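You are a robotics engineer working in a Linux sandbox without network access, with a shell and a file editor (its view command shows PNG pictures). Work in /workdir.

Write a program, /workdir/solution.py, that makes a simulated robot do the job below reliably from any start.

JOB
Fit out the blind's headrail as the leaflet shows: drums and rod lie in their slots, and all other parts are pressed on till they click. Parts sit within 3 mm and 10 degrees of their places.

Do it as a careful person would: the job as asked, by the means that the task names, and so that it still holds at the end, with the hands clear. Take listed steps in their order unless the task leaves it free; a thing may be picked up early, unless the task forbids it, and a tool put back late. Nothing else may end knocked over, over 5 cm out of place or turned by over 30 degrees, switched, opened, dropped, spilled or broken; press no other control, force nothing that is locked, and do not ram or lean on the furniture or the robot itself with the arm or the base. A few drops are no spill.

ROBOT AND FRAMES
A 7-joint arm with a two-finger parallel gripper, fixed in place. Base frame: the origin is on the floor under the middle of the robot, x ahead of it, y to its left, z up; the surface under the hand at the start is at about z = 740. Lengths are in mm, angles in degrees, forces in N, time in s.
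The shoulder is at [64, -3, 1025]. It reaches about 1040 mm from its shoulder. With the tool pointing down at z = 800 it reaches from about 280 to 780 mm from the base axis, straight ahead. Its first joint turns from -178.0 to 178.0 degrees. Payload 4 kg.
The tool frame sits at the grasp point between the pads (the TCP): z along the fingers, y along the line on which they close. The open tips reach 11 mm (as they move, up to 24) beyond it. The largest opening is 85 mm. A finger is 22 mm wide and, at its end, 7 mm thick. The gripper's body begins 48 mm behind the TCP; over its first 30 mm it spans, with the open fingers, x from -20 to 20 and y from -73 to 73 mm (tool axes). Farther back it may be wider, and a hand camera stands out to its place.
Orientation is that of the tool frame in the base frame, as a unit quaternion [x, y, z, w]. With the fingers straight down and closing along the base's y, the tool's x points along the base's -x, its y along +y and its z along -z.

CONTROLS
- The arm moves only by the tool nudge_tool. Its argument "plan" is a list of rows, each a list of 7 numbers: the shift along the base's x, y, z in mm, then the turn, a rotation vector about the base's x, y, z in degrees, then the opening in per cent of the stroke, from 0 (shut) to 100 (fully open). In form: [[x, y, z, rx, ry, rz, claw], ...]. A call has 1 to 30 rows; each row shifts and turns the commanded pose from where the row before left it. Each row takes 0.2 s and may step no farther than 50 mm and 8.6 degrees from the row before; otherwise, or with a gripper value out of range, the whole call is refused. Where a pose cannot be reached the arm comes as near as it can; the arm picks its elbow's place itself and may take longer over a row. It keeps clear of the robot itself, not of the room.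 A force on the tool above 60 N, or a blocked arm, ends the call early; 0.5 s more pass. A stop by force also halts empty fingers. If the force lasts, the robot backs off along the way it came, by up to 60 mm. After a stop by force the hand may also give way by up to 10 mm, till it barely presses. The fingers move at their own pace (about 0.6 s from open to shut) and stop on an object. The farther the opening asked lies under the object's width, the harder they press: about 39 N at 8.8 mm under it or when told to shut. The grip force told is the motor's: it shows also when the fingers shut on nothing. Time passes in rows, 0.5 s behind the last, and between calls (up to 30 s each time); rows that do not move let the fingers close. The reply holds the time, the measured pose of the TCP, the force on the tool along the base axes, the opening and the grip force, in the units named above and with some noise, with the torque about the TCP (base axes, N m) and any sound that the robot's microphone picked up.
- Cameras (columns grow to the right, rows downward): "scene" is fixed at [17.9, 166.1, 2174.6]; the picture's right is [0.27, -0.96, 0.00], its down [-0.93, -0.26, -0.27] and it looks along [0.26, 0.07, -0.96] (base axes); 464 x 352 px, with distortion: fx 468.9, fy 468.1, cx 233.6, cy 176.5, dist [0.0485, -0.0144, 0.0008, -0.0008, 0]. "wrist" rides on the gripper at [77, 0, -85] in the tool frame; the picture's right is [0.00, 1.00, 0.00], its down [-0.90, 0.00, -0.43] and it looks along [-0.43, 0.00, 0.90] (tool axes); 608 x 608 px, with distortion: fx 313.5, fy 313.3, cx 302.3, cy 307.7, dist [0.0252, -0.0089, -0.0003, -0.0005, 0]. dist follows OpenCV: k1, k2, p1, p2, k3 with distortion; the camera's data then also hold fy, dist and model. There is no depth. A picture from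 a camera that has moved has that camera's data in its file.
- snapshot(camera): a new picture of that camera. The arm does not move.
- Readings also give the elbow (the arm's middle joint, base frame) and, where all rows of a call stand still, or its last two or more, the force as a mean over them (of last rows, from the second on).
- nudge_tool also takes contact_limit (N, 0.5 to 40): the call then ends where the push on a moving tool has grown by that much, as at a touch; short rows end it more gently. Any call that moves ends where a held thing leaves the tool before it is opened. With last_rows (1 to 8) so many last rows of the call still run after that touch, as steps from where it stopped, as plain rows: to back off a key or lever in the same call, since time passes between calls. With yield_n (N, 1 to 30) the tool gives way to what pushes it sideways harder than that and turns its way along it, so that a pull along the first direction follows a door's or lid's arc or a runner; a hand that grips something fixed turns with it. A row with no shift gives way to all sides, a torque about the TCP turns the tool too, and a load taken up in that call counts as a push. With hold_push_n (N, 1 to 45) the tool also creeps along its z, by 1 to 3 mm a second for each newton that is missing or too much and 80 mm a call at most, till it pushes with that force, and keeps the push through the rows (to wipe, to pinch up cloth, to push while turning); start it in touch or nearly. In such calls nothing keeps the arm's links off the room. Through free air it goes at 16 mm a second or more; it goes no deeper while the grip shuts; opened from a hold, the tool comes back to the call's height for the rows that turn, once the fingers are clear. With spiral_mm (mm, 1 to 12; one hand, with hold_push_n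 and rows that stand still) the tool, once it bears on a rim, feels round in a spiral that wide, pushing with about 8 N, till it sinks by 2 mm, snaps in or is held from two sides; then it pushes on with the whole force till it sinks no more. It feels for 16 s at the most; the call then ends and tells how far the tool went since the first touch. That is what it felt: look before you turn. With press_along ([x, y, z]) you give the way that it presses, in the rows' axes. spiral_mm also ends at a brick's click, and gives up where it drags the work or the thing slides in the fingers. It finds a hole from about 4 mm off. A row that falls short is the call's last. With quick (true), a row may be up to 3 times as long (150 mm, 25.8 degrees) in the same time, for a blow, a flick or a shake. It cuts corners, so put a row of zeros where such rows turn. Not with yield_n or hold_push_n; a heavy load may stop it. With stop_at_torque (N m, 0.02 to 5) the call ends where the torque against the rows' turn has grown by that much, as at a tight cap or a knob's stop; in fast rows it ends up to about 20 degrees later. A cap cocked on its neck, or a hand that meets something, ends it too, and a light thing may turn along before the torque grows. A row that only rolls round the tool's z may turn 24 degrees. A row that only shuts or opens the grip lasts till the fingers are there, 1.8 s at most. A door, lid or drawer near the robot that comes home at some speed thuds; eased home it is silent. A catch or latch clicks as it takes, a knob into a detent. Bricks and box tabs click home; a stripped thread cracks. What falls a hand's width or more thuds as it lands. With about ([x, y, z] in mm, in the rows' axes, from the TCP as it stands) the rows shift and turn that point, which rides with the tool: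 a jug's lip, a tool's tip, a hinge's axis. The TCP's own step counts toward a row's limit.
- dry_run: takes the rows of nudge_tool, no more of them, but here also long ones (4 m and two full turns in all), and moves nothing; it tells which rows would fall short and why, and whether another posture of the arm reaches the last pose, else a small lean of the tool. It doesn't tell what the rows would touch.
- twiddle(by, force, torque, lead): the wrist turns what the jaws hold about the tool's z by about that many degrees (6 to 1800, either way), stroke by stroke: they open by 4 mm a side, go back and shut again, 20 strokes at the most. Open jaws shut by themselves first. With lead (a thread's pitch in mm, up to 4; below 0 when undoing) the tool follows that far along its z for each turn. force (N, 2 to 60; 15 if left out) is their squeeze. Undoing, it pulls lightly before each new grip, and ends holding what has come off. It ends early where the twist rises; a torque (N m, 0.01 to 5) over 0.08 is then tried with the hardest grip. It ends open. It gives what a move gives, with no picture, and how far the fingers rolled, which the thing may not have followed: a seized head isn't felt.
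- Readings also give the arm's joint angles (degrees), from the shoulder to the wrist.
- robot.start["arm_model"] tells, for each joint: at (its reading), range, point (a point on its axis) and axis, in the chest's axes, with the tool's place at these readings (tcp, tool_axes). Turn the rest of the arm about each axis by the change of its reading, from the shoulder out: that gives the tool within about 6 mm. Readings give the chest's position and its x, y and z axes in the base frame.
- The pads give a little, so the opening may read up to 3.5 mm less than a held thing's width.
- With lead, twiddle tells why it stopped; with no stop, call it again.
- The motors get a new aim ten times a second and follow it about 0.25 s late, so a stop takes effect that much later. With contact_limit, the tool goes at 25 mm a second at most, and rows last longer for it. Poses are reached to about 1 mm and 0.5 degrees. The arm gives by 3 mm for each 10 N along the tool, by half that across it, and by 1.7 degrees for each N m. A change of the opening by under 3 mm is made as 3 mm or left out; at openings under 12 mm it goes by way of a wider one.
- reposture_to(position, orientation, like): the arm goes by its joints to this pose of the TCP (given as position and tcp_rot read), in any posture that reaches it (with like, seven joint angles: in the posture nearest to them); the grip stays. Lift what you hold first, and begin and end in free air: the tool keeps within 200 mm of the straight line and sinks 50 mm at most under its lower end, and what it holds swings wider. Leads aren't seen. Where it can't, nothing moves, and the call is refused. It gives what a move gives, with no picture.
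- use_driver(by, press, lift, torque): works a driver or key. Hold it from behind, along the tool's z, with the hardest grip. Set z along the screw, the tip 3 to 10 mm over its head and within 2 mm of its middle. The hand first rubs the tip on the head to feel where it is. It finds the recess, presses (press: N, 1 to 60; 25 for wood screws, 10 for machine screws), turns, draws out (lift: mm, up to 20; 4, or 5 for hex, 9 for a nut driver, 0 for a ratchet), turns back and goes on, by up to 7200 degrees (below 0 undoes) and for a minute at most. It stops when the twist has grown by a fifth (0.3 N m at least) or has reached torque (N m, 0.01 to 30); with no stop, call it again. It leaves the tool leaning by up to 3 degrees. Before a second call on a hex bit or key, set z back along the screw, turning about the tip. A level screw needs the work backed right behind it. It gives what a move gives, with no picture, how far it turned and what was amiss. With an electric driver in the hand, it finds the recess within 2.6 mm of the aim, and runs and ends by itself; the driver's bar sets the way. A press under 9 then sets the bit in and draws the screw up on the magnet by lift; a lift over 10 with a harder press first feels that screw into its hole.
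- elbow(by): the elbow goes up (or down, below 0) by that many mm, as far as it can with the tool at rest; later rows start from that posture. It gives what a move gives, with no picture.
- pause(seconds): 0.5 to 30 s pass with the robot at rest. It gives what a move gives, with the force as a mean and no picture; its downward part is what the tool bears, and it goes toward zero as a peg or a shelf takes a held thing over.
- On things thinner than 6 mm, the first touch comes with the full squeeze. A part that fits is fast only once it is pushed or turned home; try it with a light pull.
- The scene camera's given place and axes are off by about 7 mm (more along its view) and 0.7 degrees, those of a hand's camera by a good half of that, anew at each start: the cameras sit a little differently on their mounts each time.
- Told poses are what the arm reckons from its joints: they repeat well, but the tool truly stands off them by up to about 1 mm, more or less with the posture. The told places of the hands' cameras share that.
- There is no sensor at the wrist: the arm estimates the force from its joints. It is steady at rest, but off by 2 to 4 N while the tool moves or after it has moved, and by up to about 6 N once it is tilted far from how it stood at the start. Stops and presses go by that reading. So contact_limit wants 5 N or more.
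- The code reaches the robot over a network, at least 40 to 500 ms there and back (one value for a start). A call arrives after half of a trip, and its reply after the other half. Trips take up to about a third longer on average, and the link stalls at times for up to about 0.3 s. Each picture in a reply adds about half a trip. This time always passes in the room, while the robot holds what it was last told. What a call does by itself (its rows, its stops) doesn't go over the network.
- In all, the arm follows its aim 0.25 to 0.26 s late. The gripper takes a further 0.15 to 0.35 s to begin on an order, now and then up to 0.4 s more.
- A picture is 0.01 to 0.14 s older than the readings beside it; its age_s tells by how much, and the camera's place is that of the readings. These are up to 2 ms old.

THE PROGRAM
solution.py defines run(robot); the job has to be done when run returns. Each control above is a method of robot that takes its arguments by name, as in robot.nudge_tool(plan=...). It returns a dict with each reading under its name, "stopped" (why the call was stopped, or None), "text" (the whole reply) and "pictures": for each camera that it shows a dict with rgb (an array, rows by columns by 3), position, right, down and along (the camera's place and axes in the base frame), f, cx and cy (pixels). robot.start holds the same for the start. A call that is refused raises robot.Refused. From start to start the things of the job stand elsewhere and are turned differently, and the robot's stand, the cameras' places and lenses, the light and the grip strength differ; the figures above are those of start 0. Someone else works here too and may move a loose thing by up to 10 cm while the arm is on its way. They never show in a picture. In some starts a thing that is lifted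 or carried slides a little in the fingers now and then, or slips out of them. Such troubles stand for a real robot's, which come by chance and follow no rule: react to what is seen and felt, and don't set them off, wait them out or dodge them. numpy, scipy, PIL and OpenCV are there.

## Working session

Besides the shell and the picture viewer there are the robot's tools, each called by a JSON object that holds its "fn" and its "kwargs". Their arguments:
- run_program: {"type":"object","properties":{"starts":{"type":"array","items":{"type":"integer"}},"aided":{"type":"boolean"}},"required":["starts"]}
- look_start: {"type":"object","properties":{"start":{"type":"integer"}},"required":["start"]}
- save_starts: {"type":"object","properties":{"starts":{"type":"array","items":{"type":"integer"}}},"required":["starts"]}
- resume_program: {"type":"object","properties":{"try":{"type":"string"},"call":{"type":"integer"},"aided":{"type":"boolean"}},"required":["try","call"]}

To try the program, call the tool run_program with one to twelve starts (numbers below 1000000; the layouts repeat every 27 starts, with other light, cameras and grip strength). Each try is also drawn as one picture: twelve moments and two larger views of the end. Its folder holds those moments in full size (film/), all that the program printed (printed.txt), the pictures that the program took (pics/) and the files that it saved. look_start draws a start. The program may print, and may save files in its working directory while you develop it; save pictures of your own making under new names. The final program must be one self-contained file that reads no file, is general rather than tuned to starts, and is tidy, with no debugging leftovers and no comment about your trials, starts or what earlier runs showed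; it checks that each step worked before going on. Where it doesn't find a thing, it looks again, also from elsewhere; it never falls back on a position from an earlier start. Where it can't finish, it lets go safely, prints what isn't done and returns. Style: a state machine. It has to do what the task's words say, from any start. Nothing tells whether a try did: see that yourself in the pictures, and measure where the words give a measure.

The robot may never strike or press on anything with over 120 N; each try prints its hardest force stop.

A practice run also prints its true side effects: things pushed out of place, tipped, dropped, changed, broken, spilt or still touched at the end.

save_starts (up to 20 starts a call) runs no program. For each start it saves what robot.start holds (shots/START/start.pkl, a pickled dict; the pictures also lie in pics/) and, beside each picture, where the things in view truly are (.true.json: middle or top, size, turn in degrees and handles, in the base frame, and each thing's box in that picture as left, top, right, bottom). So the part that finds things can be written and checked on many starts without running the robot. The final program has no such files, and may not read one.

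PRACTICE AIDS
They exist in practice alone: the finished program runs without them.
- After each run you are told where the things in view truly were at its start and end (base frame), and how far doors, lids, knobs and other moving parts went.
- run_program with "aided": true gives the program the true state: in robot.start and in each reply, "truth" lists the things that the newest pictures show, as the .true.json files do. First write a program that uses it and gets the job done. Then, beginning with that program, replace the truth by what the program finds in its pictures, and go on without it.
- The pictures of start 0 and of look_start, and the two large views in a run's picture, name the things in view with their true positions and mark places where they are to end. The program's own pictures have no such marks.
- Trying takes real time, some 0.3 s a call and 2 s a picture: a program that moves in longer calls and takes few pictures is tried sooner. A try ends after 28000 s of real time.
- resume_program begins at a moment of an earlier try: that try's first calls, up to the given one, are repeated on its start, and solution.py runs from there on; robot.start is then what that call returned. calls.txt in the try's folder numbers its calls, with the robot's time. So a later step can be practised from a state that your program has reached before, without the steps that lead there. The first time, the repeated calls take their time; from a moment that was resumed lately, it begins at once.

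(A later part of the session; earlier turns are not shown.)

```bash
cd /workdir; cat src/20_view.py src/30_scene.py
```

```text
# ------------------------------------------------------------------------------------ pictures

def camera_pose(picture):
    return frame(picture['position'], picture['along'], np.array(picture['right'], float))


class Mount:
    """Where the hand camera sits in the tool's frame: as told, and as calibrated."""

    def __init__(self, tool, picture):
        self.told = inv(tool) @ camera_pose(picture)
        self.pose = self.told.copy()


class View:
    """A picture freed of distortion. Views of the hand camera follow its calibration."""

    def __init__(self, picture, mount=None, opening=None):
        self.focal = np.array([picture['f'], picture.get('fy', picture['f'])])
        self.centre = np.array([picture['cx'], picture['cy']])
        lens = np.vstack([np.c_[np.diag(self.focal), self.centre], Z])
        rgb = np.asarray(picture['rgb'], np.uint8)
        self.size = rgb.shape[1::-1]
        maps = cv2.initUndistortRectifyMap(lens, np.array(picture.get('dist', np.zeros(5)), float),
                                           None, lens, self.size, cv2.CV_32FC1)
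        self.rgb = cv2.remap(rgb, *maps, cv2.INTER_CUBIC, borderMode=cv2.BORDER_REPLICATE)
        self.told, self.mount, self.opening = camera_pose(picture), mount, opening
        self.tool = self.told @ inv(mount.told) if mount else None

    @property
    def pose(self):
        return self.tool @ self.mount.pose if self.mount else self.told

    @property
    def eye(self):
        return self.pose[:3, 3]

    @property
    def hand(self):
        """The gripper as a list of bodies, that is, pairs of a shape and its pose."""
        return [(gripper_shape(round(self.opening, 1)), self.tool)] if self.mount else []

    def tone(self):
        return cv2.GaussianBlur(np.sqrt(self.rgb.astype(np.float32) / 255), (0, 0), 0.6)

    def soft(self):
        return cv2.GaussianBlur(self.tone.mean(2), (0, 0), 1.1)

    def logarithm(self):
        return np.log(cv2.GaussianBlur(self.rgb.astype(np.float32), (0, 0), 0.8) + 6)

    def local(self, points):
        pose = self.pose
        return (points - pose[:3, 3]) @ pose[:3, :3]

    def project(self, points):
        local = self.local(points)
        return local[..., :2] / np.maximum(local[..., 2:], 5) * self.focal + self.centre

    def rays(self, pixels):
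        plane = (np.asarray(pixels, float) - self.centre) / self.focal
        return np.insert(plane, 2, 1, axis=-1) @ self.pose[:3, :3].T

    def at_height(self, pixels, z):
        rays = self.rays(pixels)
        return self.eye + rays * (z - self.eye[2]) / np.minimum(rays[..., 2:], -1e-3)

    def frames(self, points, border=4):
        pixels = self.project(points)
        inside = (pixels > border) & (pixels < np.subtract(self.size, border + 1))
        return inside.all(-1) & (self.local(points)[..., 2] > 20)

    def shows(self, points, bodies=()):
        """Which points lie in the picture with none of these bodies before them."""
        shown = self.frames(points)
        for shape, pose in bodies:
            back = inv(pose)
            shown[shown] = ~shape.hides(apply(back, points[shown]), apply(back, self.eye))
        return shown

    def outline(self, piece, pose):
        """The convex outline of a piece in pixels, cut off just before the camera."""
        local = self.local(apply(pose, piece.reshape(-1, 3)))
        ahead, behind = local[local[:, 2] >= 10], local[local[:, 2] < 10]
        if not len(ahead):
            return None
        cuts = [a + (b - a) * (a[2] - 10) / (a[2] - b[2]) for a in ahead for b in behind]
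        local = np.vstack([ahead, *cuts])
        pixels = local[:, :2] / local[:, 2:] * self.focal + self.centre
        return cv2.convexHull(pixels.astype(np.float32))[:, 0]

    def cover(self, bodies, grow=0):
        """The pixels that these bodies cover."""
        mask = np.zeros(self.size[::-1], np.uint8)
        for shape, pose in bodies:
            for piece in shape.pieces:
                outline = self.outline(piece, pose)
                if outline is not None:
                    cv2.fillConvexPoly(mask, (outline * 8).round().astype(np.int32), 1, shift=3)
        return cv2.dilate(mask, np.ones((2 * grow + 1,) * 2, np.uint8)) > 0


def read(image, pixels, method=cv2.INTER_LINEAR):
    """An image's values at a 2-d array of pixel positions; 0 outside."""
    return cv2.remap(image, pixels.astype(np.float32), None, method)


# -------------------------------------------------------------------------------- edge fitting

class Edges:
    """The edges of a body that a view shows, matched with the steps of tone in the picture."""

    def __init__(self, view, shape, pose, others=(), within=np.inf, behind_hand=True):
        points, ways = shape.edges
        world = apply(pose, points)
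        keep = norm(world - view.eye, axis=1) < within
        keep[keep] = view.shows(world[keep], [(shape, pose), *others, *view.hand * behind_hand])
        self.view, self.points, self.ways = view, points[keep], ways[keep]

    def __len__(self):
        return len(self.points)

    def place(self, pose):
        """The points in the base frame and in the picture, and the edges' normals there."""
        world = apply(pose, self.points)
        pixels = self.view.project(world)
        along = self.view.project(world + self.ways @ pose[:3, :3].T) - pixels
        length = norm(along, axis=1) + 1e-9
        return world, pixels, np.c_[-along[:, 1], along[:, 0]] / length[:, None], length

    def match(self, pose, reach):
        """For each point: how far off the nearest strong step of tone lies, and its strength."""
        _, pixels, normals, _ = self.place(pose)
        steps = np.arange(-reach - 1.5, reach + 1.51, 0.5)
        line = pixels[:, None] + normals[:, None] * steps[:, None]
        aside = normals[:, None, ::-1] * [1, -1]
        profile = sum(read(self.view.tone, line + k * aside, cv2.INTER_CUBIC) for k in (-1, 0, 1)) / 3
        rise = norm(profile[:, 3:] - profile[:, :-3], axis=2)
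        steps = (steps[3:] + steps[:-3])[1:-1] / 2
        left, middle, right = rise[:, :-2], rise[:, 1:-1], rise[:, 2:]
        merit = np.minimum(middle, 0.15) * np.exp(-0.5 * (steps / (0.6 * reach)) ** 2)
        merit[(middle <= right) | (middle < left)] = 0
        best = np.arange(len(pixels)), merit.argmax(1)
        bend = np.minimum(left[best] - 2 * middle[best] + right[best], -1e-9)
        offsets = steps[best[1]] + 0.5 * np.clip(0.5 * (left[best] - right[best]) / bend, -1, 1)
        return offsets, np.where(merit[best] > 0, middle[best], 0)

    def equations(self, pose, reach):
        """The points, the pixels by which each moves across its edge per mm, offsets and weights."""
        world, pixels, normals, _ = self.place(pose)
        offsets, strength = self.match(pose, reach)
        view = self.view
        slope = np.c_[normals * view.focal, -(normals * (pixels - view.centre)).sum(1)]
        slope = (slope / view.local(world)[:, 2:]) @ view.pose[:3, :3].T
        return world, slope, offsets, np.clip((strength - 0.012) / 0.05, 0, 1)

    def sharpness(self, pose, offsets):
        """For each of many shifts of the body: how strongly the tone steps across its edges."""
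        world, _, normals, _ = self.place(pose)
        some = slice(None, None, len(world) // 400 + 1)
        pixels = self.view.project(world[some] + offsets[:, None])
        step = (read(self.view.soft, pixels + 2 * normals[some])
                - read(self.view.soft, pixels - 2 * normals[some]))
        return np.minimum(abs(step), 0.12).mean(1) * len(world)

    def support(self, pose):
        """For each point, from 0 to 1: how well the picture bears out the edge."""
        if not len(self):
            return np.zeros(0)
        offsets, strength = self.match(pose, 1.5)
        return np.clip((strength - 0.012) / 0.03, 0, 1) * np.exp(-0.5 * (offsets / 0.7) ** 2)


def jacobian(world, slope, pose):
    """Pixels of movement for a small shift and turn of a pose, in its own axes."""
    axes = pose[:3, :3]
    return np.c_[slope @ axes, np.radians(np.cross(world - pose[:3, 3], slope) @ axes)]


def robust_step(rows, offsets, weights, reach, strayed, spread):
    """The step that explains most offsets, for unknowns expected within a spread of 0."""
    prior = (0.8 / np.asarray(spread, float)) ** 2
    step = np.zeros(rows.shape[1])
    for scale in (0.6, 0.4, 0.3, 0.25, 0.25):
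        share = weights / (1 + ((offsets - rows @ step) / (scale * reach)) ** 2)
        step = np.linalg.solve(rows.T @ (rows * share[:, None]) + np.diag(prior),
                               rows.T @ (share * offsets) - prior * strayed)
    return step


def fit(views, shape, pose, spread, axes=None, others=(), reaches=(5, 3, 2, 1.5), within=np.inf):
    """Fit a body to the edges in some views. The spread tells how far it may be off in its six
    freedoms along these axes. Returns the pose and the support of its edges."""
    axes = np.eye(4) if axes is None else axes
    strayed, edges = np.zeros(6), []
    for count, reach in enumerate(reaches):
        if count % 2 == 0:
            edges = [e for e in (Edges(view, shape, pose, others, within) for view in views) if len(e)]
        if not edges:
            return pose, np.zeros(0)
        world, slope, offsets, weights = map(np.concatenate, zip(*[e.equations(pose, reach) for e in edges]))
        pivot = frame(apply(pose, shape.centre), axes[:3, 2], axes[:3, 0])
        step = robust_step(jacobian(world, slope, pivot), offsets, weights, reach, strayed, spread)
        strayed += step
        pose = pivot @ twist(step) @ inv(pivot) @ pose
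    return pose, np.concatenate([e.support(pose) for e in edges])


def seek(views, shape, poses, offsets, others=()):
    """Of some poses of a body, each under many shifts, the one whose edges are sharpest."""
    edges = [e for e in (Edges(view, shape, poses[len(poses) // 2], others) for view in views) if len(e)]
    if not edges:
        return poses[len(poses) // 2]
    scores = np.array([sum(e.sharpness(pose, offsets) for e in edges) for pose in poses])
    pose, offset = np.unravel_index(scores.argmax(), scores.shape)
    return shift(offsets[offset]) @ poses[pose]


# ------------------------------------------------------------------- finding the fixed things

def paleness(view):
    """The picture's blue, in which white stands out from wood; NaN on the gripper."""
    return np.where(view.cover(view.hand), np.nan, view.logarithm[..., 2]).astype(np.float32)


def search_rail(views):
    """The likeliest place of a pale bar of the rail's size, and its score from 0 to 1."""
    cell, half = 4, 280
    axis = np.arange(-half, half) * cell
    points = grid(axis, axis, [TABLE + 35]).reshape(2 * half, 2 * half, 3)
    maps = [np.where(view.frames(points), read(paleness(view), view.project(points)), np.nan)
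            .astype(np.float32) for view in views]
    best = 0, None
    for angle in np.arange(0, 180, 1.5):
        warp = cv2.getRotationMatrix2D((half, half), angle, 1)
        contrast = np.zeros(points.shape[:2], np.float32)
        for image in maps:
            image = cv2.warpAffine(image, warp, image.shape, borderValue=np.nan)
            inside, flank = (sum(np.roll(image, k, 0) for k in rows) / len(rows)
                             for rows in ((-4, -2, 0, 2, 4), (-1, 1)))
            ridge = inside - np.maximum(np.roll(flank, 14, 0), np.roll(flank, -14, 0))
            contrast = np.fmax(contrast, np.minimum(ridge / 0.6, 1))
        cells = 2 * RAIL_END // cell
        score = 1.6 * cv2.blur(contrast, (cells, 1)) - 0.6 * cv2.blur(contrast, (cells + 40, 1))
        row, column = np.unravel_index(score.argmax(), score.shape)
        if score[row, column] > best[0]:
            back = cv2.invertAffineTransform(warp)
            y, x = (back @ [column, row, 1] - half) * cell
            best = score[row, column], frame([x, y, TABLE], Z, np.array([back[1, 0], back[0, 0], 0]))
    return best


def search_leaflet(views, rail):
    """The likeliest place of the leaflet's pale board behind the rail, and its score."""
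    foot, top = LEAFLET.pieces[0][1, :2]
    up, width = unit(top - foot), foot[0]
    rim = [(X * x, -up) for x in span(15 - width, width - 15, 25)]
    rim += [(X * x + top - foot, up) for x in span(15 - width, width - 15, 50)]
    rim += [(X * side * width + up * h, X * side) for side in (-1, 1) for h in span(15, 285, 25)]
    points, outward = map(np.array, zip(*rim))
    places = grid(span(-450, 450, 10), span(120, 450, 10), [0])
    images = [paleness(view) for view in views]
    best = 0, None
    for yaw in span(-45, 45, 3):
        pose = rail @ turn(Z * yaw)
        contrast = np.zeros((len(places), len(points)), np.float32)
        for view, image in zip(views, images):
            inner, outer = (apply(pose, points + side * outward) + (places @ rail[:3, :3].T)[:, None]
                            for side in (-9, 9))
            step = read(image, view.project(inner)) - read(image, view.project(outer))
            step = np.where(view.frames(inner) & view.frames(outer), step, 0)
            contrast += np.clip(np.nan_to_num(step) / 0.4, -0.5, 1)
        score = np.minimum(contrast, 1.5).mean(1)
        if score.max() > best[0]:
            best = score.max(), rail @ shift(places[score.argmax()]) @ turn(Z * yaw)
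    return best


def pad_edges(view):
    return Edges(view, Shape(pad_pieces(view.opening)), view.tool, behind_hand=False)


def locate_pads(views):
    """Shift the hand camera to where the pads appear as they do in these views."""
    shifts = grid(*[span(-18, 18, 1.4)] * 3)
    score = sum(pad_edges(view).sharpness(view.tool, -shifts @ view.tool[:3, :3].T) for view in views)
    views[0].mount.pose = shift(shifts[score.argmax()]) @ views[0].mount.pose


def calibrate(views, rail, others=(), reaches=(5, 3, 2, 1.5, 1.5)):
    """Fit the hand camera's mount and the rail to the rail's and the pads' edges in some views,
    each of which may be a little off by itself. Returns the rail's pose and its edges' support."""
    mount, count = views[0].mount, len(views)
    spread = np.r_[[10] * 3, [0.7] * 3, 50, 50, 0.5, 0.05, 0.05, 10, [0.3] * 3 * count]
    strayed = np.zeros(len(spread))
    for reach in reaches:
        strayed[:6] = difference(np.eye(4), inv(mount.told) @ mount.pose)
        strayed[8] = rail[2, 3] - TABLE
        strayed[9:11] = np.degrees([rail[2, 1], -rail[2, 0]])
        blocks = []
        for number, view in enumerate(views):
            for edges, pose in ((Edges(view, RAIL, rail, others), rail), (pad_edges(view), view.tool)):
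                if len(edges):
                    world, slope, offsets, weights = edges.equations(pose, reach)
                    rows = np.zeros((len(world), len(spread)))
                    rows[:, :6] = -jacobian(world, slope, view.pose)
                    if pose is rail:
                        rows[:, 6:12] = jacobian(world, slope, rail)
                        rows[:, 12 + 3 * number:15 + 3 * number] = slope
                    blocks.append((rows, offsets, weights * (0.3 if pose is rail else 1 / count)))
        step = robust_step(*map(np.concatenate, zip(*blocks)), reach, strayed, spread)
        mount.pose = mount.pose @ twist(step[:6])
        rail = rail @ twist(step[6:12])
    return rail, np.concatenate([Edges(view, RAIL, rail, others).support(rail) for view in views])
```

```bash
cd /workdir; cat src/40_parts.py src/45_heights.py
```

```text
# --------------------------------------------------------------------------- finding the parts

@dataclass(eq=False)
class Kind:
    """A kind of part. Its tint is given as in likeness()."""
    name: str
    shape: Shape
    tint: tuple
    seats: list                 # where its origin belongs, in the rail's frame
    reversible: bool = True     # it may be turned by half a turn about its z
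    pressed: bool = True        # it clicks home
    grip_axis: int = 0          # the axis along which the fingers hold it to fit it

    @property
    def symmetries(self):
        return [np.eye(4), turn(Z * 180)][:1 + self.reversible]

    def weight_centre(self):
        volumes = [ConvexHull(piece.reshape(-1, 3)).volume for piece in self.shape.pieces]
        return np.average([piece.mean((0, 1)) for piece in self.shape.pieces], 0, volumes)

    def ups(self):
        """Its own axes that point up when it rests on a level top."""
        hull, ups = ConvexHull(self.shape.corners), []
        for plane in hull.equations:
            if all(angle_between(-plane[:3], up) > 2 for up in ups):
                foot = hull.points[hull.points @ plane[:3] + plane[3] > -0.01]
                flat = self.resting(-plane[:3])
                outline = cv2.convexHull(apply(flat, foot)[:, :2].astype(np.float32))
                if cv2.pointPolygonTest(outline, apply(flat, self.weight_centre)[:2], True) > 1.2:
                    ups.append(-plane[:3])
        return ups

    def distinct_ups(self):
        return [up for k, up in enumerate(self.ups) if not self.reversible
                or all(angle_between(up * [-1, -1, 1], other) > 2 for other in self.ups[:k])]

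    def resting(self, up):
        """Its pose with this axis up, its middle over the origin and its underside at z = 0."""
        pose = inv(frame(np.zeros(3), up, X if abs(up[0]) < 0.9 else Z))
        middle = apply(pose, self.shape.centre)
        return shift(-middle[:2], -apply(pose, self.shape.corners)[:, 2].min()) @ pose


CRADLE = Kind('drum cradle', cradle_shape(), (-.33, -.25, .28, .34, -.023, .045, .033, -.038, .029),
              [(x, 0, RAIL_FLOOR) for x in DRUM_SEATS])
GEAR = Kind('tilt gear', gear_shape(), (-.55, -.23, .26, .34, -.038, .046, .043, -.036, .030),
            [(GEAR_SEAT, 0, RAIL_FLOOR)], reversible=False)
LOCK = Kind('cord lock', lock_shape(), (-.30, .60, .10, .34, -.090, .111, .103, .038, .080),
            [(LOCK_SEAT, 0, RAIL_FLOOR)])
DRUM = Kind('ladder drum', drum_shape(), (.07, -.12, -.11, .35, -.030, .029, .058, -.026, .048),
            [(x, 0, RAIL_FLOOR + 8.2) for x in DRUM_SEATS], pressed=False)
ROD = Kind('tilt rod', Shape([box(-217, 217, -3, 3, 0, 6)], 3), (),
           [(-12.5, 0, RAIL_FLOOR + 18.5)], pressed=False, grip_axis=1)
CLIP = Kind('drum clip', clip_shape(), (-.46, -.52, .67, .46, -.026, .109, -.009, -.065, .046),
            [(x, 0, RAIL_FLOOR + 17.3) for x in DRUM_SEATS])
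BRACE = Kind('end brace', brace_shape(), (-.10, -.63, -.10, .35, .015, .080, .080, .034, .040),
             [(x, 0, RAIL_FLOOR) for x in BRACE_SEATS])
HOOK = Kind('valance hook', hook_shape(), (-.32, .21, -.68, .47, -.094, .037, .228, -.102, .153),
            [(x, -27.1, RAIL_TOP - 17.85) for x in HOOK_SEATS], reversible=False, grip_axis=1)
ORDER = [CRADLE, GEAR, LOCK, DRUM, ROD, CLIP, BRACE, HOOK]
SMALL = [kind for kind in ORDER if kind is not ROD]
WOOD = [(-.47, .00, .01, .31, -.026, .034, .064, -.042, .040),
        (-.02, -.02, .04, .16, -.031, .032, .042, -.039, .033)]
FIXTURES = [(.28, -.21, .20, .27, -.018, .033, .040, -.031, .032),
            (.00, -.05, -.06, .34, -.035, .035, .042, -.046, .052)]


@dataclass(eq=False)
class Part:
    kind: Kind
    pose: np.ndarray
    clarity: float = 0.0        # how near and how fully it was seen

    @property
    def body(self):
        return self.kind.shape, self.pose

    @property
    def middle(self):
        return apply(self.pose, self.kind.shape.centre)

    @property
    def up(self):
        return self.pose[2, :3]


def likeness(colours, tint):
    """The log likelihood of colours under a tint. Colours are log brightness, red over green and
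    blue over green, relative to the table; a tint is their mean and their spread's triangle."""
    spread = np.zeros((3, 3))
    spread[np.tril_indices(3)] = tint[3:]
    whiten = np.c_[inv(spread), -inv(spread) @ tint[:3]]
    distance = cv2.transform(cv2.transform(colours, whiten) ** 2, np.ones((1, 3)))
    return -4.5 * np.log1p(distance / 6) - np.float32(np.log(spread.diagonal()).sum())


class Evidence:
    """What a view's colours tell: for each kind and pixel, from -1 (background) to 1 (a part)."""

    def __init__(self, view, wood, hidden, fixture=None):
        self.view, self.hidden = view, hidden
        mix = np.array([[1 / 3] * 3, [1, -1, 0], [0, -1, 1]])
        colours = cv2.transform(view.logarithm, np.c_[mix, -mix @ wood])
        ground = np.max([likeness(colours, tint) for tint in WOOD], axis=0) + 1
        if fixture is not None:
            other = np.max([likeness(colours, tint) for tint in FIXTURES], axis=0)
            ground = np.where(fixture, np.maximum(ground, other), ground)
        self.odds = {kind: likeness(colours, kind.tint) - ground for kind in SMALL}
        self.best = np.max(list(self.odds.values()), axis=0)

    def of(self, kind):
        rival = np.maximum(self.best - 2, 0)
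        return np.where(self.hidden, 0, np.clip((self.odds[kind] - rival) / 2, -1, 1)).astype(np.float32)

    def scale(self, point):
        """Pixels per mm at a point."""
        return self.view.focal[0] / max(self.view.local(point)[2], 20)

    def bears_out(self, part):
        """The share of a part that the view could show, and the evidence for it there."""
        if not self.view.frames(part.middle, -20):
            return 0.0, 0.0
        mask = self.view.cover([part.body])
        framed = self.view.frames(apply(part.pose, part.kind.shape.corners), 0).mean()
        seen = mask & ~self.hidden
        if not seen.any():
            return 0.0, 0.0
        return framed * seen.sum() / mask.sum(), self.of(part.kind)[seen].mean()

    def blobs(self, kinds, explained):
        """The middles of the patches in these kinds' colours that nothing explains, largest first."""
        mask = ((np.max([self.of(kind) for kind in kinds], axis=0) > 0.2) & ~explained).astype(np.uint8)
        mask = cv2.morphologyEx(mask, cv2.MORPH_OPEN, np.ones((2, 2), np.uint8))
        mask = cv2.morphologyEx(mask, cv2.MORPH_CLOSE, np.ones((5, 5), np.uint8))
        _, _, stats, middles = cv2.connectedComponentsWithStats(mask)
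        areas = [area / self.scale(self.view.at_height(middle, TABLE + 15)) ** 2
                 for area, middle in zip(stats[1:, cv2.CC_STAT_AREA], middles[1:])]
        return [middles[k + 1] for k in np.argsort(areas)[::-1] if areas[k] > 130]

    def guesses(self, kind, pixel, turns, height, odds):
        """The part in each of these orientations, slid to where its outline fits the colours and
        its edges fit the picture's best: pairs of a score and a pose, best first."""
        view, shape = self.view, kind.shape
        scale = self.scale(view.at_height(pixel, height + 12))
        zoom = min(1.0, 0.7 / scale)
        half = int(1.4 * shape.radius * scale * zoom) + 2
        warp = np.c_[np.eye(2), 2 * half / zoom - pixel + 0.5 / zoom - 0.5]
        size = (int(round((4 * half + 1) / zoom)),) * 2
        window = np.dstack([cv2.warpAffine(image, warp, size) for image in (odds, self.grain)])
        window = cv2.resize(window, (4 * half + 1,) * 2, interpolation=cv2.INTER_AREA)
        window = cv2.GaussianBlur(window, (0, 0), 0.7)
        found = []
        for pose in turns:
            middle = apply(pose, shape.centre)
            spot = view.at_height(pixel, height + middle[2])
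            pose = shift(spot - middle) @ pose
            outline = np.zeros((2 * half + 1,) * 2, np.float32)
            for piece in shape.pieces:
                corners = (view.project(apply(pose, piece.reshape(-1, 3))) - pixel) * zoom + half
                cv2.fillConvexPoly(outline, cv2.convexHull((corners * 8).round().astype(np.int32)), 1, shift=3)
            stencil = outline[..., None] * np.float32([0.25 / (scale * zoom) ** 2, 0, 0, 0])
            _, pixels, normals, length = Edges(view, shape, pose, behind_hand=False).place(pose)
            column, row = np.clip(((pixels - pixel) * zoom + half).round().astype(int), 0, 2 * half).T
            across = np.c_[np.zeros(len(row)), np.ones(len(row)), normals ** 2 @ [1, -1], 2 * normals.prod(1)]
            np.add.at(stencil, (row, column), across * (length * shape.step / scale)[:, None])
            _, score, _, place = cv2.minMaxLoc(cv2.matchTemplate(window, stencil, cv2.TM_CCORR))
            moved = view.at_height(pixel + np.subtract(place, half) / zoom, spot[2])
            found.append((score, shift(moved - spot) @ pose))
        return sorted(found, key=lambda guess: -guess[0])

    def grain(self):
        """How much the picture speaks for an edge, and for its direction at the doubled angle."""
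        dx, dy = (cv2.Sobel(self.view.tone, cv2.CV_32F, *order, scale=1 / 8) for order in ((1, 0), (0, 1)))
        energy = (dx * dx + dy * dy).sum(2) + 0.02 ** 2
        return np.dstack([0.4 * (1 - 0.02 ** 2 / energy) - 0.2, (dx * dx - dy * dy).sum(2) / energy,
                          2 * (dx * dy).sum(2) / energy]).astype(np.float32)

    def features(self, part, odds, others):
        view, (shape, pose) = self.view, part.body
        edges = Edges(view, shape, pose, others)
        points, normals = apply(pose, shape.surface[0]), shape.surface[1] @ pose[:3, :3].T
        facing = (unit(view.eye - points) * normals).sum(1)
        seen = facing > 0.05
        seen[seen] = view.shows(points[seen], [part.body, *others, *view.hand])
        if seen.sum() < 20 or not len(edges):
            return np.zeros(8)
        pixels = view.project(points[seen])[None]
        area = facing[seen] * shape.step ** 2
        colour = read(odds, pixels)[0] @ area
        length = edges.place(pose)[3] * shape.step / self.scale(part.middle)
        support = edges.support(pose)
        ways, light = shape.daylight
        sky = np.maximum(ways @ pose[2, :3], 0) @ light[:, seen]
        tone = read(view.tone, pixels)[0].mean(1)
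        weight = np.sqrt(area)
        model = np.c_[np.ones(len(sky)), sky / 10, normals[seen, :2]] * weight[:, None]
        gains = np.linalg.solve(model.T @ model + np.diag([0, 1e-3, 0.05, 0.05]) * area.sum(), model.T @ (tone * weight))
        left = ((tone * weight - model @ gains) ** 2).sum() / area.sum()
        whole = np.cov(tone, aweights=area, bias=True)
        shading = np.log((whole + 0.01 ** 2) / (left + 0.01 ** 2)) * np.sign(gains[1])
        return np.array([support @ length, length.sum(), colour, area.sum(), shading, whole, left, support.mean()])

    def merit(self, f):
        return f[0] - 0.35 * f[1] + 0.25 * f[2] + 0.06 * f[3] * f[4]

    def identify(self, kinds, pixel, others, explained):
        """The resting part that explains a blob best, or None."""
        guesses = []
        for kind in kinds:
            odds = np.where(explained, np.minimum(self.of(kind), 0), self.of(kind))
            for up in kind.distinct_ups:
                circle = 180 if kind.reversible and abs(up[2]) > 0.99 else 360
                turns = [turn(Z * yaw) @ kind.resting(up) for yaw in np.arange(0, circle, 10)]
                kept = []
                for score, pose in self.guesses(kind, pixel, turns, TABLE, odds):
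                    if all(norm(difference(pose, other)[3:]) > 25 for other in kept) and len(kept) < circle / 90:
                        kept.append(pose)
                        guesses.append((score, Part(kind, pose), odds))
        guesses.sort(key=lambda guess: -guess[0])
        self.debug = []
        for score, part, odds in guesses[:12]:
            reaches = np.maximum(np.array([3, 2, 1, 0]) * self.scale(part.middle), 1.5)
            part.pose, _ = fit([self.view], *part.body, ON_TABLE, others=others, reaches=reaches)
            self.debug.append((score, part, self.features(part, odds, others)))
        _, part, f = max(self.debug, key=lambda d: self.merit(d[2]))
        return part if f[7] > 0.4 and f[2] > 0.3 * f[3] else None


ON_TABLE = (5, 5, 0.05, 0.01, 0.01, 15)


# ----------------------------------------------------------------------------------- obstacles

class Heights:
    """A map of the height of the table and of the bodies on it, round a point."""

    def __init__(self, bodies, centre, size, cell):
        self.corner, self.cell = np.asarray(centre[:2]) - size / 2, cell
        self.top = np.full((int(size / cell) + 1,) * 2, TABLE, np.float32)
        self.grown = {}
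        for shape, pose in bodies:
            if abs(apply(pose, shape.centre)[:2] - centre[:2]).max() < size / 2 + shape.radius:
                for piece, planes in zip(shape.pieces, shape.planes):
                    self.add(apply(pose, piece.reshape(-1, 3)), planes @ inv(pose))

    def add(self, corners, planes):
        cells = (corners[:, :2] - self.corner) / self.cell
        low = np.clip(np.floor(cells.min(0)), 0, len(self.top)).astype(int)
        high = np.clip(np.ceil(cells.max(0)) + 1, 0, len(self.top)).astype(int)
        if (high > low).all():
            mask = np.zeros(high - low, np.uint8)
            outline = cv2.convexHull(((cells - low)[:, ::-1] * 8).round().astype(np.int32))
            cv2.fillConvexPoly(mask, outline, 1, shift=3)
            places = (np.argwhere(mask) + low) * self.cell + self.corner
            roofs = planes[planes[:, 2] > 0.3]
            height = (-(places @ roofs[:, :2].T + roofs[:, 3]) / roofs[:, 2]).min(1, initial=corners[:, 2].max())
            window = self.top[low[0]:high[0], low[1]:high[1]]
            window[mask > 0] = np.maximum(window[mask > 0], height)

    def gap(self, points, margin):
        """How far a set of points could sink before it comes within a margin of something."""
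        if margin not in self.grown:
            size = 2 * int(round(margin / self.cell)) + 1
            self.grown[margin] = cv2.dilate(self.top, cv2.getStructuringElement(cv2.MORPH_ELLIPSE, (size, size)))
        cells = np.clip(((points[..., :2] - self.corner) / self.cell + 0.5).astype(int), 0, len(self.top) - 1)
        return (points[..., 2] - self.grown[margin][cells[..., 0], cells[..., 1]]).min(-1)
```

```bash
cd /workdir; cat src/50_arm.py src/55_pilot.py dev/collect.py dev/util.py dev/build.py
```

```text
# ----------------------------------------------------------------------------------------- arm

class Kinematics:
    """The arm's joints and the tool's pose, from the model that the robot tells."""

    def __init__(self, start):
        model = start['arm_model']
        chest = np.eye(4)
        chest[:3] = np.c_[np.transpose(start['chest axes']), start['chest position']]
        self.zero, self.limits = np.array(model['at']), np.array(model['range'])
        self.points = apply(chest, model['point'])
        self.axes = unit(model['axis']) @ chest[:3, :3].T
        axes = np.array(model['tool_axes'])
        self.tool = chest @ frame(model['tcp'], axes[2], axes[0])
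        self.shoulder = self.points[1]
        self.wrist = apply(inv(self.tool), self.points[5])

    def forward(self, joints):
        """The tool's pose, and the place and axis of each joint."""
        rotation, offset, points, axes = np.eye(3), np.zeros(3), [], []
        for axis, point, angle in zip(self.axes, self.points, np.radians(joints - self.zero)):
            points.append(rotation @ point + offset)
            axes.append(rotation @ axis)
            rotation = rotation @ cv2.Rodrigues(axis * angle)[0]
            offset = points[-1] - rotation @ point
        pose = np.eye(4)
        pose[:3] = np.c_[rotation, offset]
        return pose @ self.tool, np.array(points), np.array(axes)

    def solve(self, goal, joints):
        """The joints near these that reach a pose with the upper arm's roll kept, or None."""
        joints, free = np.array(joints, float), [0, 1, 3, 4, 5, 6]
        for _ in range(30):
            pose, points, axes = self.forward(joints)
            error = np.r_[(goal - pose)[:3, 3] / 300,
                          cv2.Rodrigues(goal[:3, :3] @ pose[:3, :3].T)[0].ravel()]
            if norm(error) < 1e-3:
                return (joints + 180) % 360 - 180
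            rates = np.c_[np.cross(axes, pose[:3, 3] - points) / 300, axes][free].T
            step = rates.T @ np.linalg.solve(rates @ rates.T + 1e-3 * np.eye(6), error)
            joints[free] += np.degrees(step * min(1, 0.8 / abs(step).max()))
        return None

    def strain(self, joints):
        """How awkward a posture is: near a limit, stretched out, or with a straight wrist."""
        if joints is None:
            return np.inf
        room = np.minimum(joints - self.limits[:, 0], self.limits[:, 1] - joints)
        if room.min() < 4 or joints[3] < 12:
            return np.inf
        return (np.maximum(20 - room, 0).sum() + max(35 - joints[3], 0)
                + max(20 - abs(joints[5]), 0) + 0.2 * abs(joints[2])) / 20

    def within_reach(self, goal):
        wrist = apply(goal, self.wrist) - self.shoulder
        return norm(wrist) < 730 and norm(wrist[:2]) > 260

    def posture(self, goal, then=()):
        """The easiest joints for a pose from which the arm can go on to further poses,
        and their strain."""
        best = None, np.inf
        if all(self.within_reach(pose) for pose in (goal, *then)):
            wrist = apply(goal, self.wrist) - self.points[0]
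            heading = np.degrees(np.arctan2(wrist[1], wrist[0])) * self.axes[0, 2]
            for roll in (0, 25, -25, 50, -50):
                joints = self.solve(goal, [heading, 35, roll, 85, 0, 60, 0])
                if joints is None:
                    continue
                flipped = (joints * [1, 1, 1, 1, 1, -1, 1] + [0, 0, 0, 0, 180, 0, 180] + 180) % 360 - 180
                for joints in (joints, self.solve(goal, flipped)):
                    if self.strain(joints) < best[1]:
                        strain = max(self.strain(j) for j in (joints, *(self.solve(p, joints) for p in then)))
                        best = min(best, (joints, strain), key=lambda option: option[1])
                if best[1] < 0.3 + 0.01 * abs(roll):
                    break
        return best


class Arm:
    """The robot's controls, and what its last reply told."""

    STROKE = 85.2

    def __init__(self, robot):
        self.robot, self.kinematics = robot, Kinematics(robot.start)
        self.claw, self.clicks = 100.0, 0
        self.note(robot.start)
        self.mount = Mount(self.pose, robot.start['pictures']['wrist'])

    def note(self, reply):
        self.pose = shift(reply['position'])
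        self.pose[:3, :3] = Rotation.from_quat(reply['tcp_rot']).as_matrix()
        self.joints, self.opening = np.array(reply['joint angles']), reply['opening']
        self.force = np.array(reply.get('mean force', reply['force']))
        self.stopped = reply['stopped']
        self.clicks += sum(reply['text'].count(word) for word in ('snap', 'click'))

    def run(self, steps, **options):
        """Run rows of shifts and turns. Tells whether they ran to their end."""
        rows = [[float(value) for value in (*step, self.claw)] for step in steps]
        for first in range(0, len(rows), 30):
            self.note(self.robot.nudge_tool(plan=rows[first:first + 30], **options))
            if self.stopped:
                return False
        return True

    def move(self, goal, pace=30, rest=0, **options):
        """Go straight to a pose, by at most pace mm a row."""
        way = difference(self.pose, goal)
        count = int(max(norm(way[:3]) / pace, norm(way[3:]) / 6)) + 1
        return self.run([way / count] * count + [np.zeros(6)] * rest, **options)

    def swing(self, goal, joints):
        """Go to a pose by the joints. Tells whether the arm got there."""
        try:
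            self.note(self.robot.reposture_to(
                position=goal[:3, 3].tolist(), like=joints.tolist(),
                orientation=Rotation.from_matrix(goal[:3, :3]).as_quat().tolist()))
        except self.robot.Refused:
            return False
        return norm(difference(self.pose, goal)) < 6

    def look(self):
        """A new view from the hand. Its camera also tells the tool's pose more finely."""
        view = View(self.robot.snapshot(camera='wrist')['pictures']['wrist'], self.mount, self.opening)
        self.pose = view.tool
        return view

    def overlook(self):
        return View(self.robot.snapshot(camera='scene')['pictures']['scene'])


class Pilot:
    """Takes the hand, and what it holds, through free air."""

    def __init__(self, arm, world):
        self.arm, self.world, self.kinematics = arm, world, arm.kinematics

    def clear(self, heights, joints, load, pose=None):
        """Whether the forearm, the hand and its load keep off everything in a posture."""
        tool, points, _ = self.kinematics.forward(joints)
        hand = np.vstack([*gripper_skin(round(self.arm.opening)), load])
        forearm = np.linspace(points[3], points[5], 8)[:, None] + grid(*[(-45, 0, 45)] * 2, [-55])
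        return heights.gap(np.vstack([apply(tool if pose is None else pose, hand), *forearm]), 8) > 12

    def legs(self, heights, start, end, load):
        """The postures at which a clear way by the joints is cut into nearly straight legs."""
        path = np.linspace(start, end, int(abs(end - start).max() / 3) + 2)
        if not all(self.clear(heights, joints, load) for joints in path[1:]):
            return None
        places = np.array([self.kinematics.forward(joints)[0][:3, 3] for joints in path])
        stops, first = [], 0
        for last in range(2, len(path)):
            bow = places[first:last + 1] - np.linspace(places[first], places[last], last - first + 1)
            if norm(bow, axis=1).max() > 90 or bow[:, 2].min() < -25:
                first = last - 1
                stops.append(path[first])
        return stops + [end]

    def route(self, heights, end, load):
        """The postures on a clear way, for which the shoulder draws the hand up if need be."""
        start, lift = self.arm.joints, np.array([0, -1, 0, 0, 0, 0.5, 0])
        for first, last in ((0, 0), (8, 0), (0, 8), (8, 8), (18, 18), (30, 30), (45, 45)):
            corners = [start] + [start + first * lift] * (first > 0) + [end + last * lift] * (last > 0) + [end]
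            stops = []
            for a, b in zip(corners, corners[1:]):
                within = (abs(b) < self.kinematics.limits[:, 1]).all()
                legs = self.legs(heights, a, b, load) if within else None
                if legs is None:
                    break
                stops += legs
            else:
                return stops
        return None

    def travel(self, goal, then=(), load=np.empty((0, 3))):
        """Go to a pose, in a posture that also reaches the poses to follow. Tells if it got there."""
        arm, kinematics = self.arm, self.kinematics
        heights = self.world.heights(np.zeros(3), 2400, 4)
        way = difference(arm.pose, goal)
        if norm(way[:3]) < 120 and norm(way[3:]) < 25:
            postures = [kinematics.solve(pose, arm.joints) for pose in (goal, *then)]
            if max(map(kinematics.strain, postures)) < 1.2 and all(
                    self.clear(heights, arm.joints + t * (postures[0] - arm.joints), load, pose) for t, pose in
                    ((t, shift(t * way[:3]) @ frame(arm.pose[:3, 3], *(turn(t * way[3:]) @ arm.pose)[:3, [2, 0]].T))
                     for t in (0.25, 0.5, 0.75, 1))):
                if arm.move(goal) and norm(difference(arm.pose, goal)) < 4:
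                    return True
        joints, _ = kinematics.posture(goal, then)
        if joints is None or not self.clear(heights, joints, load):
            return False
        stops = self.route(heights, joints, load)
        return stops is not None and all(arm.swing(kinematics.forward(stop)[0] if stop is not joints else goal, stop)
                                         for stop in stops)

    def viewpoints(self, target, distance, turns=(0, 40, -40, 90, -90), leans=(0, 15, 30, 45)):
        """Tool poses from which the hand camera has a target clear of the fingers, easiest first."""
        outward = unit((target - self.kinematics.shoulder) * [1, 1, 0])
        eye = self.arm.mount.pose[:3, 3]
        for lean, yaw in sorted(itertools.product(leans, turns), key=lambda o: o[0] + turns.index(o[1]) * 4):
            pose = turn(np.cross(outward, Z) * lean) @ turn(Z * yaw) @ frame(np.zeros(3), -Z, outward)
            pose = shift(target - apply(pose, eye + distance * unit([-0.14, 0, 1]))) @ pose
            if self.kinematics.posture(pose)[1] < 1.5:
                yield pose

    def look_at(self, target, distance, **ways):
        """A view of a target from about this far, or from farther where that is blocked."""
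        for farther in (0, 60, 140):
            for pose in self.viewpoints(target, distance + farther, **ways):
                if self.travel(pose):
                    return self.arm.look()
        return None

class World:
    rail = leaflet = None
    def heights(self, centre, size, cell):
        return Heights([(RAIL, self.rail), (RESTS, self.rail), (Shape([prism([(-30, 0), (130, 290), (310, 290), (310, 0)], -240, 240)]), self.leaflet)], centre, size, cell)

def run(robot):
    out = open('log.txt', 'w'); print = lambda *a: out.write(' '.join(map(str, a)) + '\n')
    import pickle
    arm = Arm(robot); world = World(); pilot = Pilot(arm, world)
    truth = []; snap = robot.snapshot; log = []
    class P:
        Refused = robot.Refused
        def snapshot(s, **k):
            r = snap(**k); log.append((r['pictures'][k['camera']], r.get('truth'), arm.opening)); return r
        def nudge_tool(s, **k): return robot.nudge_tool(**k)
        def reposture_to(s, **k):
            try: r = robot.reposture_to(**k)
            except robot.Refused as e: print('refused', e, k); raise
            return r
    arm.robot = P()
    scene, first = View(robot.start['pictures']['scene']), View(robot.start['pictures']['wrist'], arm.mount, arm.opening)
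    locate_pads([first])
    score, rail = search_rail([scene, first])
    if rail[:3, 3] @ rail[:3, 1] < 0: rail = rail @ turn(Z * 180)
    world.rail = rail; world.leaflet = search_leaflet([scene, first], rail)[1]
    over = pilot.look_at(apply(rail, [0, 60, 0]), 500, leans=(15, 0, 30))
    views = [first, over]
    rail = seek(views, RAIL, [rail @ turn(Z * a) for a in span(-2.4, 2.4, 0.4)], grid(span(-40, 40, 2.5), span(-40, 40, 2.5), [0]))
    world.rail, support = calibrate(views, rail); print('rail', support.mean(), difference(arm.mount.told, arm.mount.pose).round(2))
    world.leaflet = search_leaflet([scene] + views, world.rail)[1]
    for k, (x, y) in enumerate([(-420, -130), (-140, -130), (140, -130), (420, -130), (420, 150), (140, 110), (-140, 110), (-420, 150)]):
        v = pilot.look_at(apply(world.rail, [x, y, 0]), 330, **({'turns': (90, -90, 40, -40, 0)} if k == 1 else {'turns': (-90, 90, -40, 40, 0)} if k == 2 else {}))
        if v: views.append(v)
        else: print('no view', x, y)
    world.rail, support = calibrate(views, world.rail); print('rail', support.mean(), difference(arm.mount.told, arm.mount.pose).round(2))
    things = {}
    for p, t, o in log:
        for th in t or []: things[(th['name'], tuple(np.round(np.array(th['centre'][:2]) / 12)))] = th
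    things = list(things.values()); rng = np.random.default_rng(int(abs(arm.pose[0, 3]) * 10))
    for name in ('end brace', 'valance hook', 'tilt gear', 'drum cradle', 'ladder drum'):
        some = [t for t in things if t['name'] == name]
        for t in (some if name == 'end brace' else some[:1]):
            pilot.look_at(np.array(t['centre'], float), 200)
    pickle.dump(dict(log=log, rail=world.rail, leaflet=world.leaflet, told=arm.mount.told, mount=arm.mount.pose, start={k: v for k, v in robot.start.items()}), open('data.pkl', 'wb'))
    out.close()
import sys,json,pickle,glob,os,time
sys.path.insert(0,'/workdir/dev')
from sol import *
import sol
np.set_printoptions(precision=2,suppress=True,linewidth=160)
def loadpic(path):
    p=json.load(open(path.replace('.png','.json')));p['rgb']=cv2.imread(path)[:,:,::-1].copy();return p
def start(n): return pickle.load(open(f'/workdir/shots/{n}/start.pkl','rb'))
def tool0(s):
    m=s['arm_model'];T=np.eye(4);a=np.array(m['tool_axes']);return frame(np.add(m['tcp'],s['chest position']),a[2],a[0])
def overlay(view,bodies,k=1,col=(0,255,0),img=None,others=(),gamma=1):
    o=img if img is not None else cv2.resize((255*(view.rgb[:,:,::-1]/255)**gamma).astype(np.uint8),None,fx=k,fy=k,interpolation=cv2.INTER_CUBIC)
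    for sh,T in bodies:
        e=Edges(view,sh,T,others)
        if len(e):
            for u in (e.place(T)[1]+.5)*k-.5: cv2.circle(o,tuple(int(round(a*8)) for a in u),5 if k<2 else 8,col,-1,cv2.LINE_AA,3)
    return o
def sheet(ims,cols,path='/workdir/tmp/a.png'):
    h=max(i.shape[0] for i in ims);w=max(i.shape[1] for i in ims)
    ims=[cv2.copyMakeBorder(i,0,h-i.shape[0],0,w-i.shape[1],0) for i in ims]
    while len(ims)%cols: ims.append(np.zeros_like(ims[0]))
    cv2.imwrite(path,np.vstack([np.hstack(ims[i:i+cols]) for i in range(0,len(ims),cols)]))
def label(im,t,at=(4,16),col=(0,255,255),s=.5):
    im=np.ascontiguousarray(im);cv2.putText(im,str(t),at,0,s,(0,0,0),3);cv2.putText(im,str(t),at,0,s,col,1);return im
SETS=sorted(glob.glob('/workdir/runs/00[78]_start*'),key=lambda d:int(d.split('start')[1]))
def dataset(d):
    D=pickle.load(open(d+'/data.pkl','rb'));m=Mount.__new__(Mount);m.told=D['told'];m.pose=D['mount']
    D['views']=[View(p,m,o) for p,t,o in D['log']];D['truth']=[t for p,t,o in D['log']];D['n']=int(d.split('start')[1]);return D
def topdown(v,T,x0,x1,y0,y1,z,k=2):
    P=grid(np.arange(y1,y0,-1/k),np.arange(x0,x1,1/k),[z])[:,[1,0,2]].reshape(len(np.arange(y1,y0,-1/k)),-1,3)
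    return read(np.ascontiguousarray(v.rgb[:,:,::-1]),v.project(apply(T,P)),cv2.INTER_CUBIC)
import glob,sys
extra=sys.argv[1:]
txt=''.join(open(f).read() for f in sorted(glob.glob('/workdir/src/[0-9]*.py')))
open('/workdir/dev/sol.py','w').write(txt.rstrip()+'\n')
open('/workdir/solution.py','w').write((txt+''.join('\n'+open(f).read() for f in extra)).rstrip()+'\n')
```

View /workdir/start0/pics/000_wrist.png

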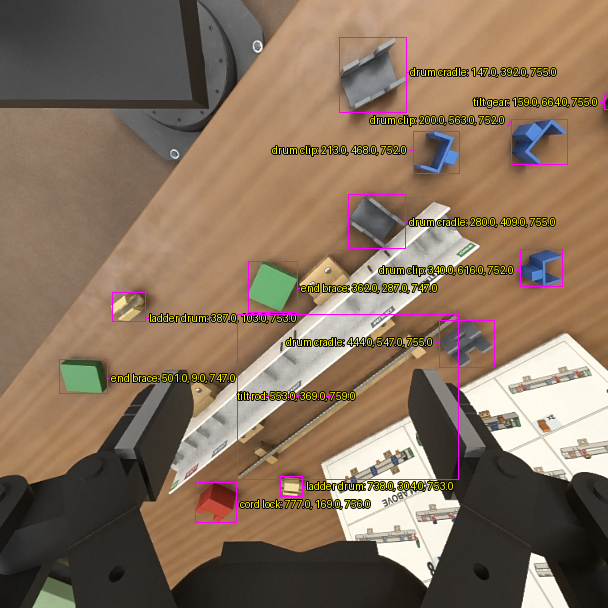

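```bash
cd /workdir; ls shots | head -40; ls runs/006_start4 runs/007_start0; cat dev/lab.py dev/t7.py; tail -30 runs/006_start4/printed.txt | cut -c1-400
```

```text
0
1
10
11
12
13
14
15
16
17
18
19
2
20
21
22
23
24
25
26
27
28
3
31
4
5
6
7
8
9
runs/006_start4:
calls.txt
film
film.png
pics
printed.txt
solution.py

runs/007_start0:
calls.txt
data.pkl
film
film.png
pics
printed.txt
solution.py
from util import *
SH={'drum cradle':cradle_shape(),'tilt gear':gear_shape(),'cord lock':lock_shape(),'ladder drum':drum_shape(),'drum clip':clip_shape(),'end brace':brace_shape(),'valance hook':hook_shape()}
def rest(sh,up):
    R=np.eye(4);a=np.cross(up,Z)
    if norm(a)>0: R=turn(unit(a)*angle_between(up,Z))
    c=apply(R,sh.centre);return shift(-c[0],-c[1],-apply(R,sh.corners)[:,2].min())@R
if __name__=='__main__':
  out={}
  for d in SETS:
    D=dataset(d);rail=D['rail'];fixed=[(RAIL,rail),(RESTS,rail),(LEAFLET,D['leaflet'])];things={}
    for i,tr in enumerate(D['truth']):
        for t in tr:
            if t['name'] in SH: things.setdefault((t['name'],*t['centre']),[t,[]])[1].append(i)
    res=[]
    for (name,*c),(t,idx) in things.items():
        sh=SH[name];c=np.array(c);vs=sorted([D['views'][i] for i in idx if D['views'][i].shows(c[None],D['views'][i].hand)[0]],key=lambda v:norm(v.eye-c))[:3]
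        if not vs: continue
        ups=[Z] if t['tilt']<30 else [X,-X] if name=='tilt gear' else [X]
        c0=[shift(c[0],c[1],TABLE)@turn(Z*(t['yaw']+a))@rest(sh,u) for u in ups for a in range(0,360,15 if t['tilt']>=30 else 180)]
        sc=[]
        for T in c0:
            es=[e for e in (Edges(v,sh,T,fixed) for v in vs) if len(e)];sc.append(sum(e.sharpness(T,np.zeros((1,3)))[0]-.03*len(e) for e in es))
        best=None
        for k in np.argsort(sc)[::-1][:6]:
            T,s=fit(vs,sh,c0[k],[3,3,.5,.01,.01,10],others=fixed)
            if best is None or (s-.3).sum()>best[0]: best=((s-.3).sum(),T,s.mean())
        res.append(dict(name=name,pose=best[1],idx=idx,truth=t,sup=best[2]))
    e=np.array([apply(r['pose'],SH[r['name']].centre)[:2]-r['truth']['centre'][:2] for r in res]);nh=np.array([r['name']!='valance hook' for r in res])
    print(D['n'],len(res),'err',e[nh].mean(0),abs(e[nh]).max().round(1),'sup',np.round([min(r['sup'] for r in res),np.mean([r['sup'] for r in res])],2),flush=True);out[D['n']]=res
  pickle.dump(out,open('tmp/labels.pkl','wb'))
import pickle,numpy as np
FE=pickle.load(open('tmp/a.png.pkl','rb'))+pickle.load(open('tmp/b.png.pkl','rb'))
def good(name,d): return d[0]<3 and (d[1]<6 or (name=='end brace' and abs(d[1]/90-round(d[1]/90))<.06))
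miss=[(n,i,name,round(dist)) for n,i,name,dist,c in FE if not any(good(name,x[3]) for x in c)];print(len(FE),'no good candidate',miss)
import collections
print('rank',collections.Counter(next(k for k,x in enumerate(c) if good(name,x[3])) for n,i,name,dist,c in FE if any(good(name,x[3]) for x in c)))
for b in (.2,.35,.5):
  for wc in (.1,.25):
    for ws in (.03,.06,.12,.25):
        bad=collections.Counter()
        for n,i,name,dist,c in FE:
            if any(good(name,x[3]) for x in c):
                x=max(c,key=lambda x:x[4][0]-b*x[4][1]+wc*x[4][2]+ws*x[4][3]*x[4][4])
                if not good(name,x[3]): bad[name[-5:]+('N' if dist<300 else 'F')]+=1
        print(b,wc,ws,sum(bad.values()),dict(bad))
position: [494.3, 75.0, 845.5]
tcp_rot: [1.0, -0.002, 0.001, 0.0]
force: [1.7, -1.2, 0.7]
ft_torque: [0.3, 0.12, -0.08]
opening: 44.0
gripper_force: 0.0
joint angles: [12.0, 31.9, 3.5, 104.3, -2.6, 43.8, -7.4]
elbow: [279.1, 41.0, 1382.1]
joints allow a turn about the tool's z of: [220.0, -240.0]
chest position: [-0.1, -0.2, 1024.9]
chest axes: [[1.0, 0.0, 0.0], [0.0, 1.0, 0.0], [0.0, 0.0, 1.0]]
t: 88.9 | position: [292.7, -196.6, 771.2] | tcp_rot: [0.984, 0.177, -0.003, -0.004] | force: [1.7, -1.2, 1.8] | ft_torque: [0.16, 0.1, 0.09] | opening: 39.2 | gripper_force: 0.1
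t: 90.9 | position: [292.6, -196.6, 771.3] | tcp_rot: [0.984, 0.177, -0.002, -0.003] | force: [1.8, -1.7, 2.2] | mean force: [1.73, -1.4, 2.08] | ft_torque: [0.32, 0.13, -0.03] | opening: 27.2 | gripper_force: 41.5
t: 96.9 | position: [495.2, 74.9, 830.5] | tcp_rot: [0.707, 0.707, 0.0, -0.004] | force: [2.4, 0.0, 1.5] | mean force: [2.23, -0.05, 1.31] | ft_torque: [0.07, 0.26, -0.04] | opening: 27.2 | gripper_force: 41.7
STOP stopped in row 7: the force on the tool changed by as much as was asked; the commanded pose now lies on the row's line, as far along as the tool got
off [ 0.   0.  21.7] t: 99.8
position: [494.8, 75.5, 811.7]
tcp_rot: [0.707, 0.707, -0.003, -0.001]
force: [3.0, -1.5, 2.0]
ft_torque: [0.2, 0.42, -0.01]
opening: 27.2
gripper_force: 41.8
joint angles: [-3.1, 37.7, -19.1, 104.9, 18.0, 40.7, 63.9]
elbow: [315.0, -19.1, 1358.9]
joints allow a turn about the tool's z of: [310.0, -150.0]
chest position: [-0.1, -0.2, 1024.9]
chest axes: [[1.0, 0.0, 0.0], [0.0, 1.0, 0.0], [0.0, 0.0, 1.0]]
stopped in row 7: the force on the tool changed by as much as was asked; the commanded pose now lies on the row's line, as far along as the tool got
t: 99.8 | position: [494.8, 75.5, 811.7] | tcp_rot: [0.707, 0.707, -0.003, -0.001] | force: [3.0, -1.5, 2.0] | ft_torque: [0.2, 0.42, -0.01] | opening: 27.2 | gripper_force: 41.8 | stopped in row 7: the force on the tool changed by as much as was asked; the commanded pose now lies on the row's line, as far along as the tool got
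t: 102.4 | position: [494.6, 75.1, 811.7] | tcp_rot: [0.707, 0.707, -0.003, -0.001] | force: [1.4, 1.1, 0.4] | mean force: [2.32, 0.18, 1.5] | ft_torque: [0.2, -0.07, 0.03] | opening: 30.8 | gripper_force: 0.1
```

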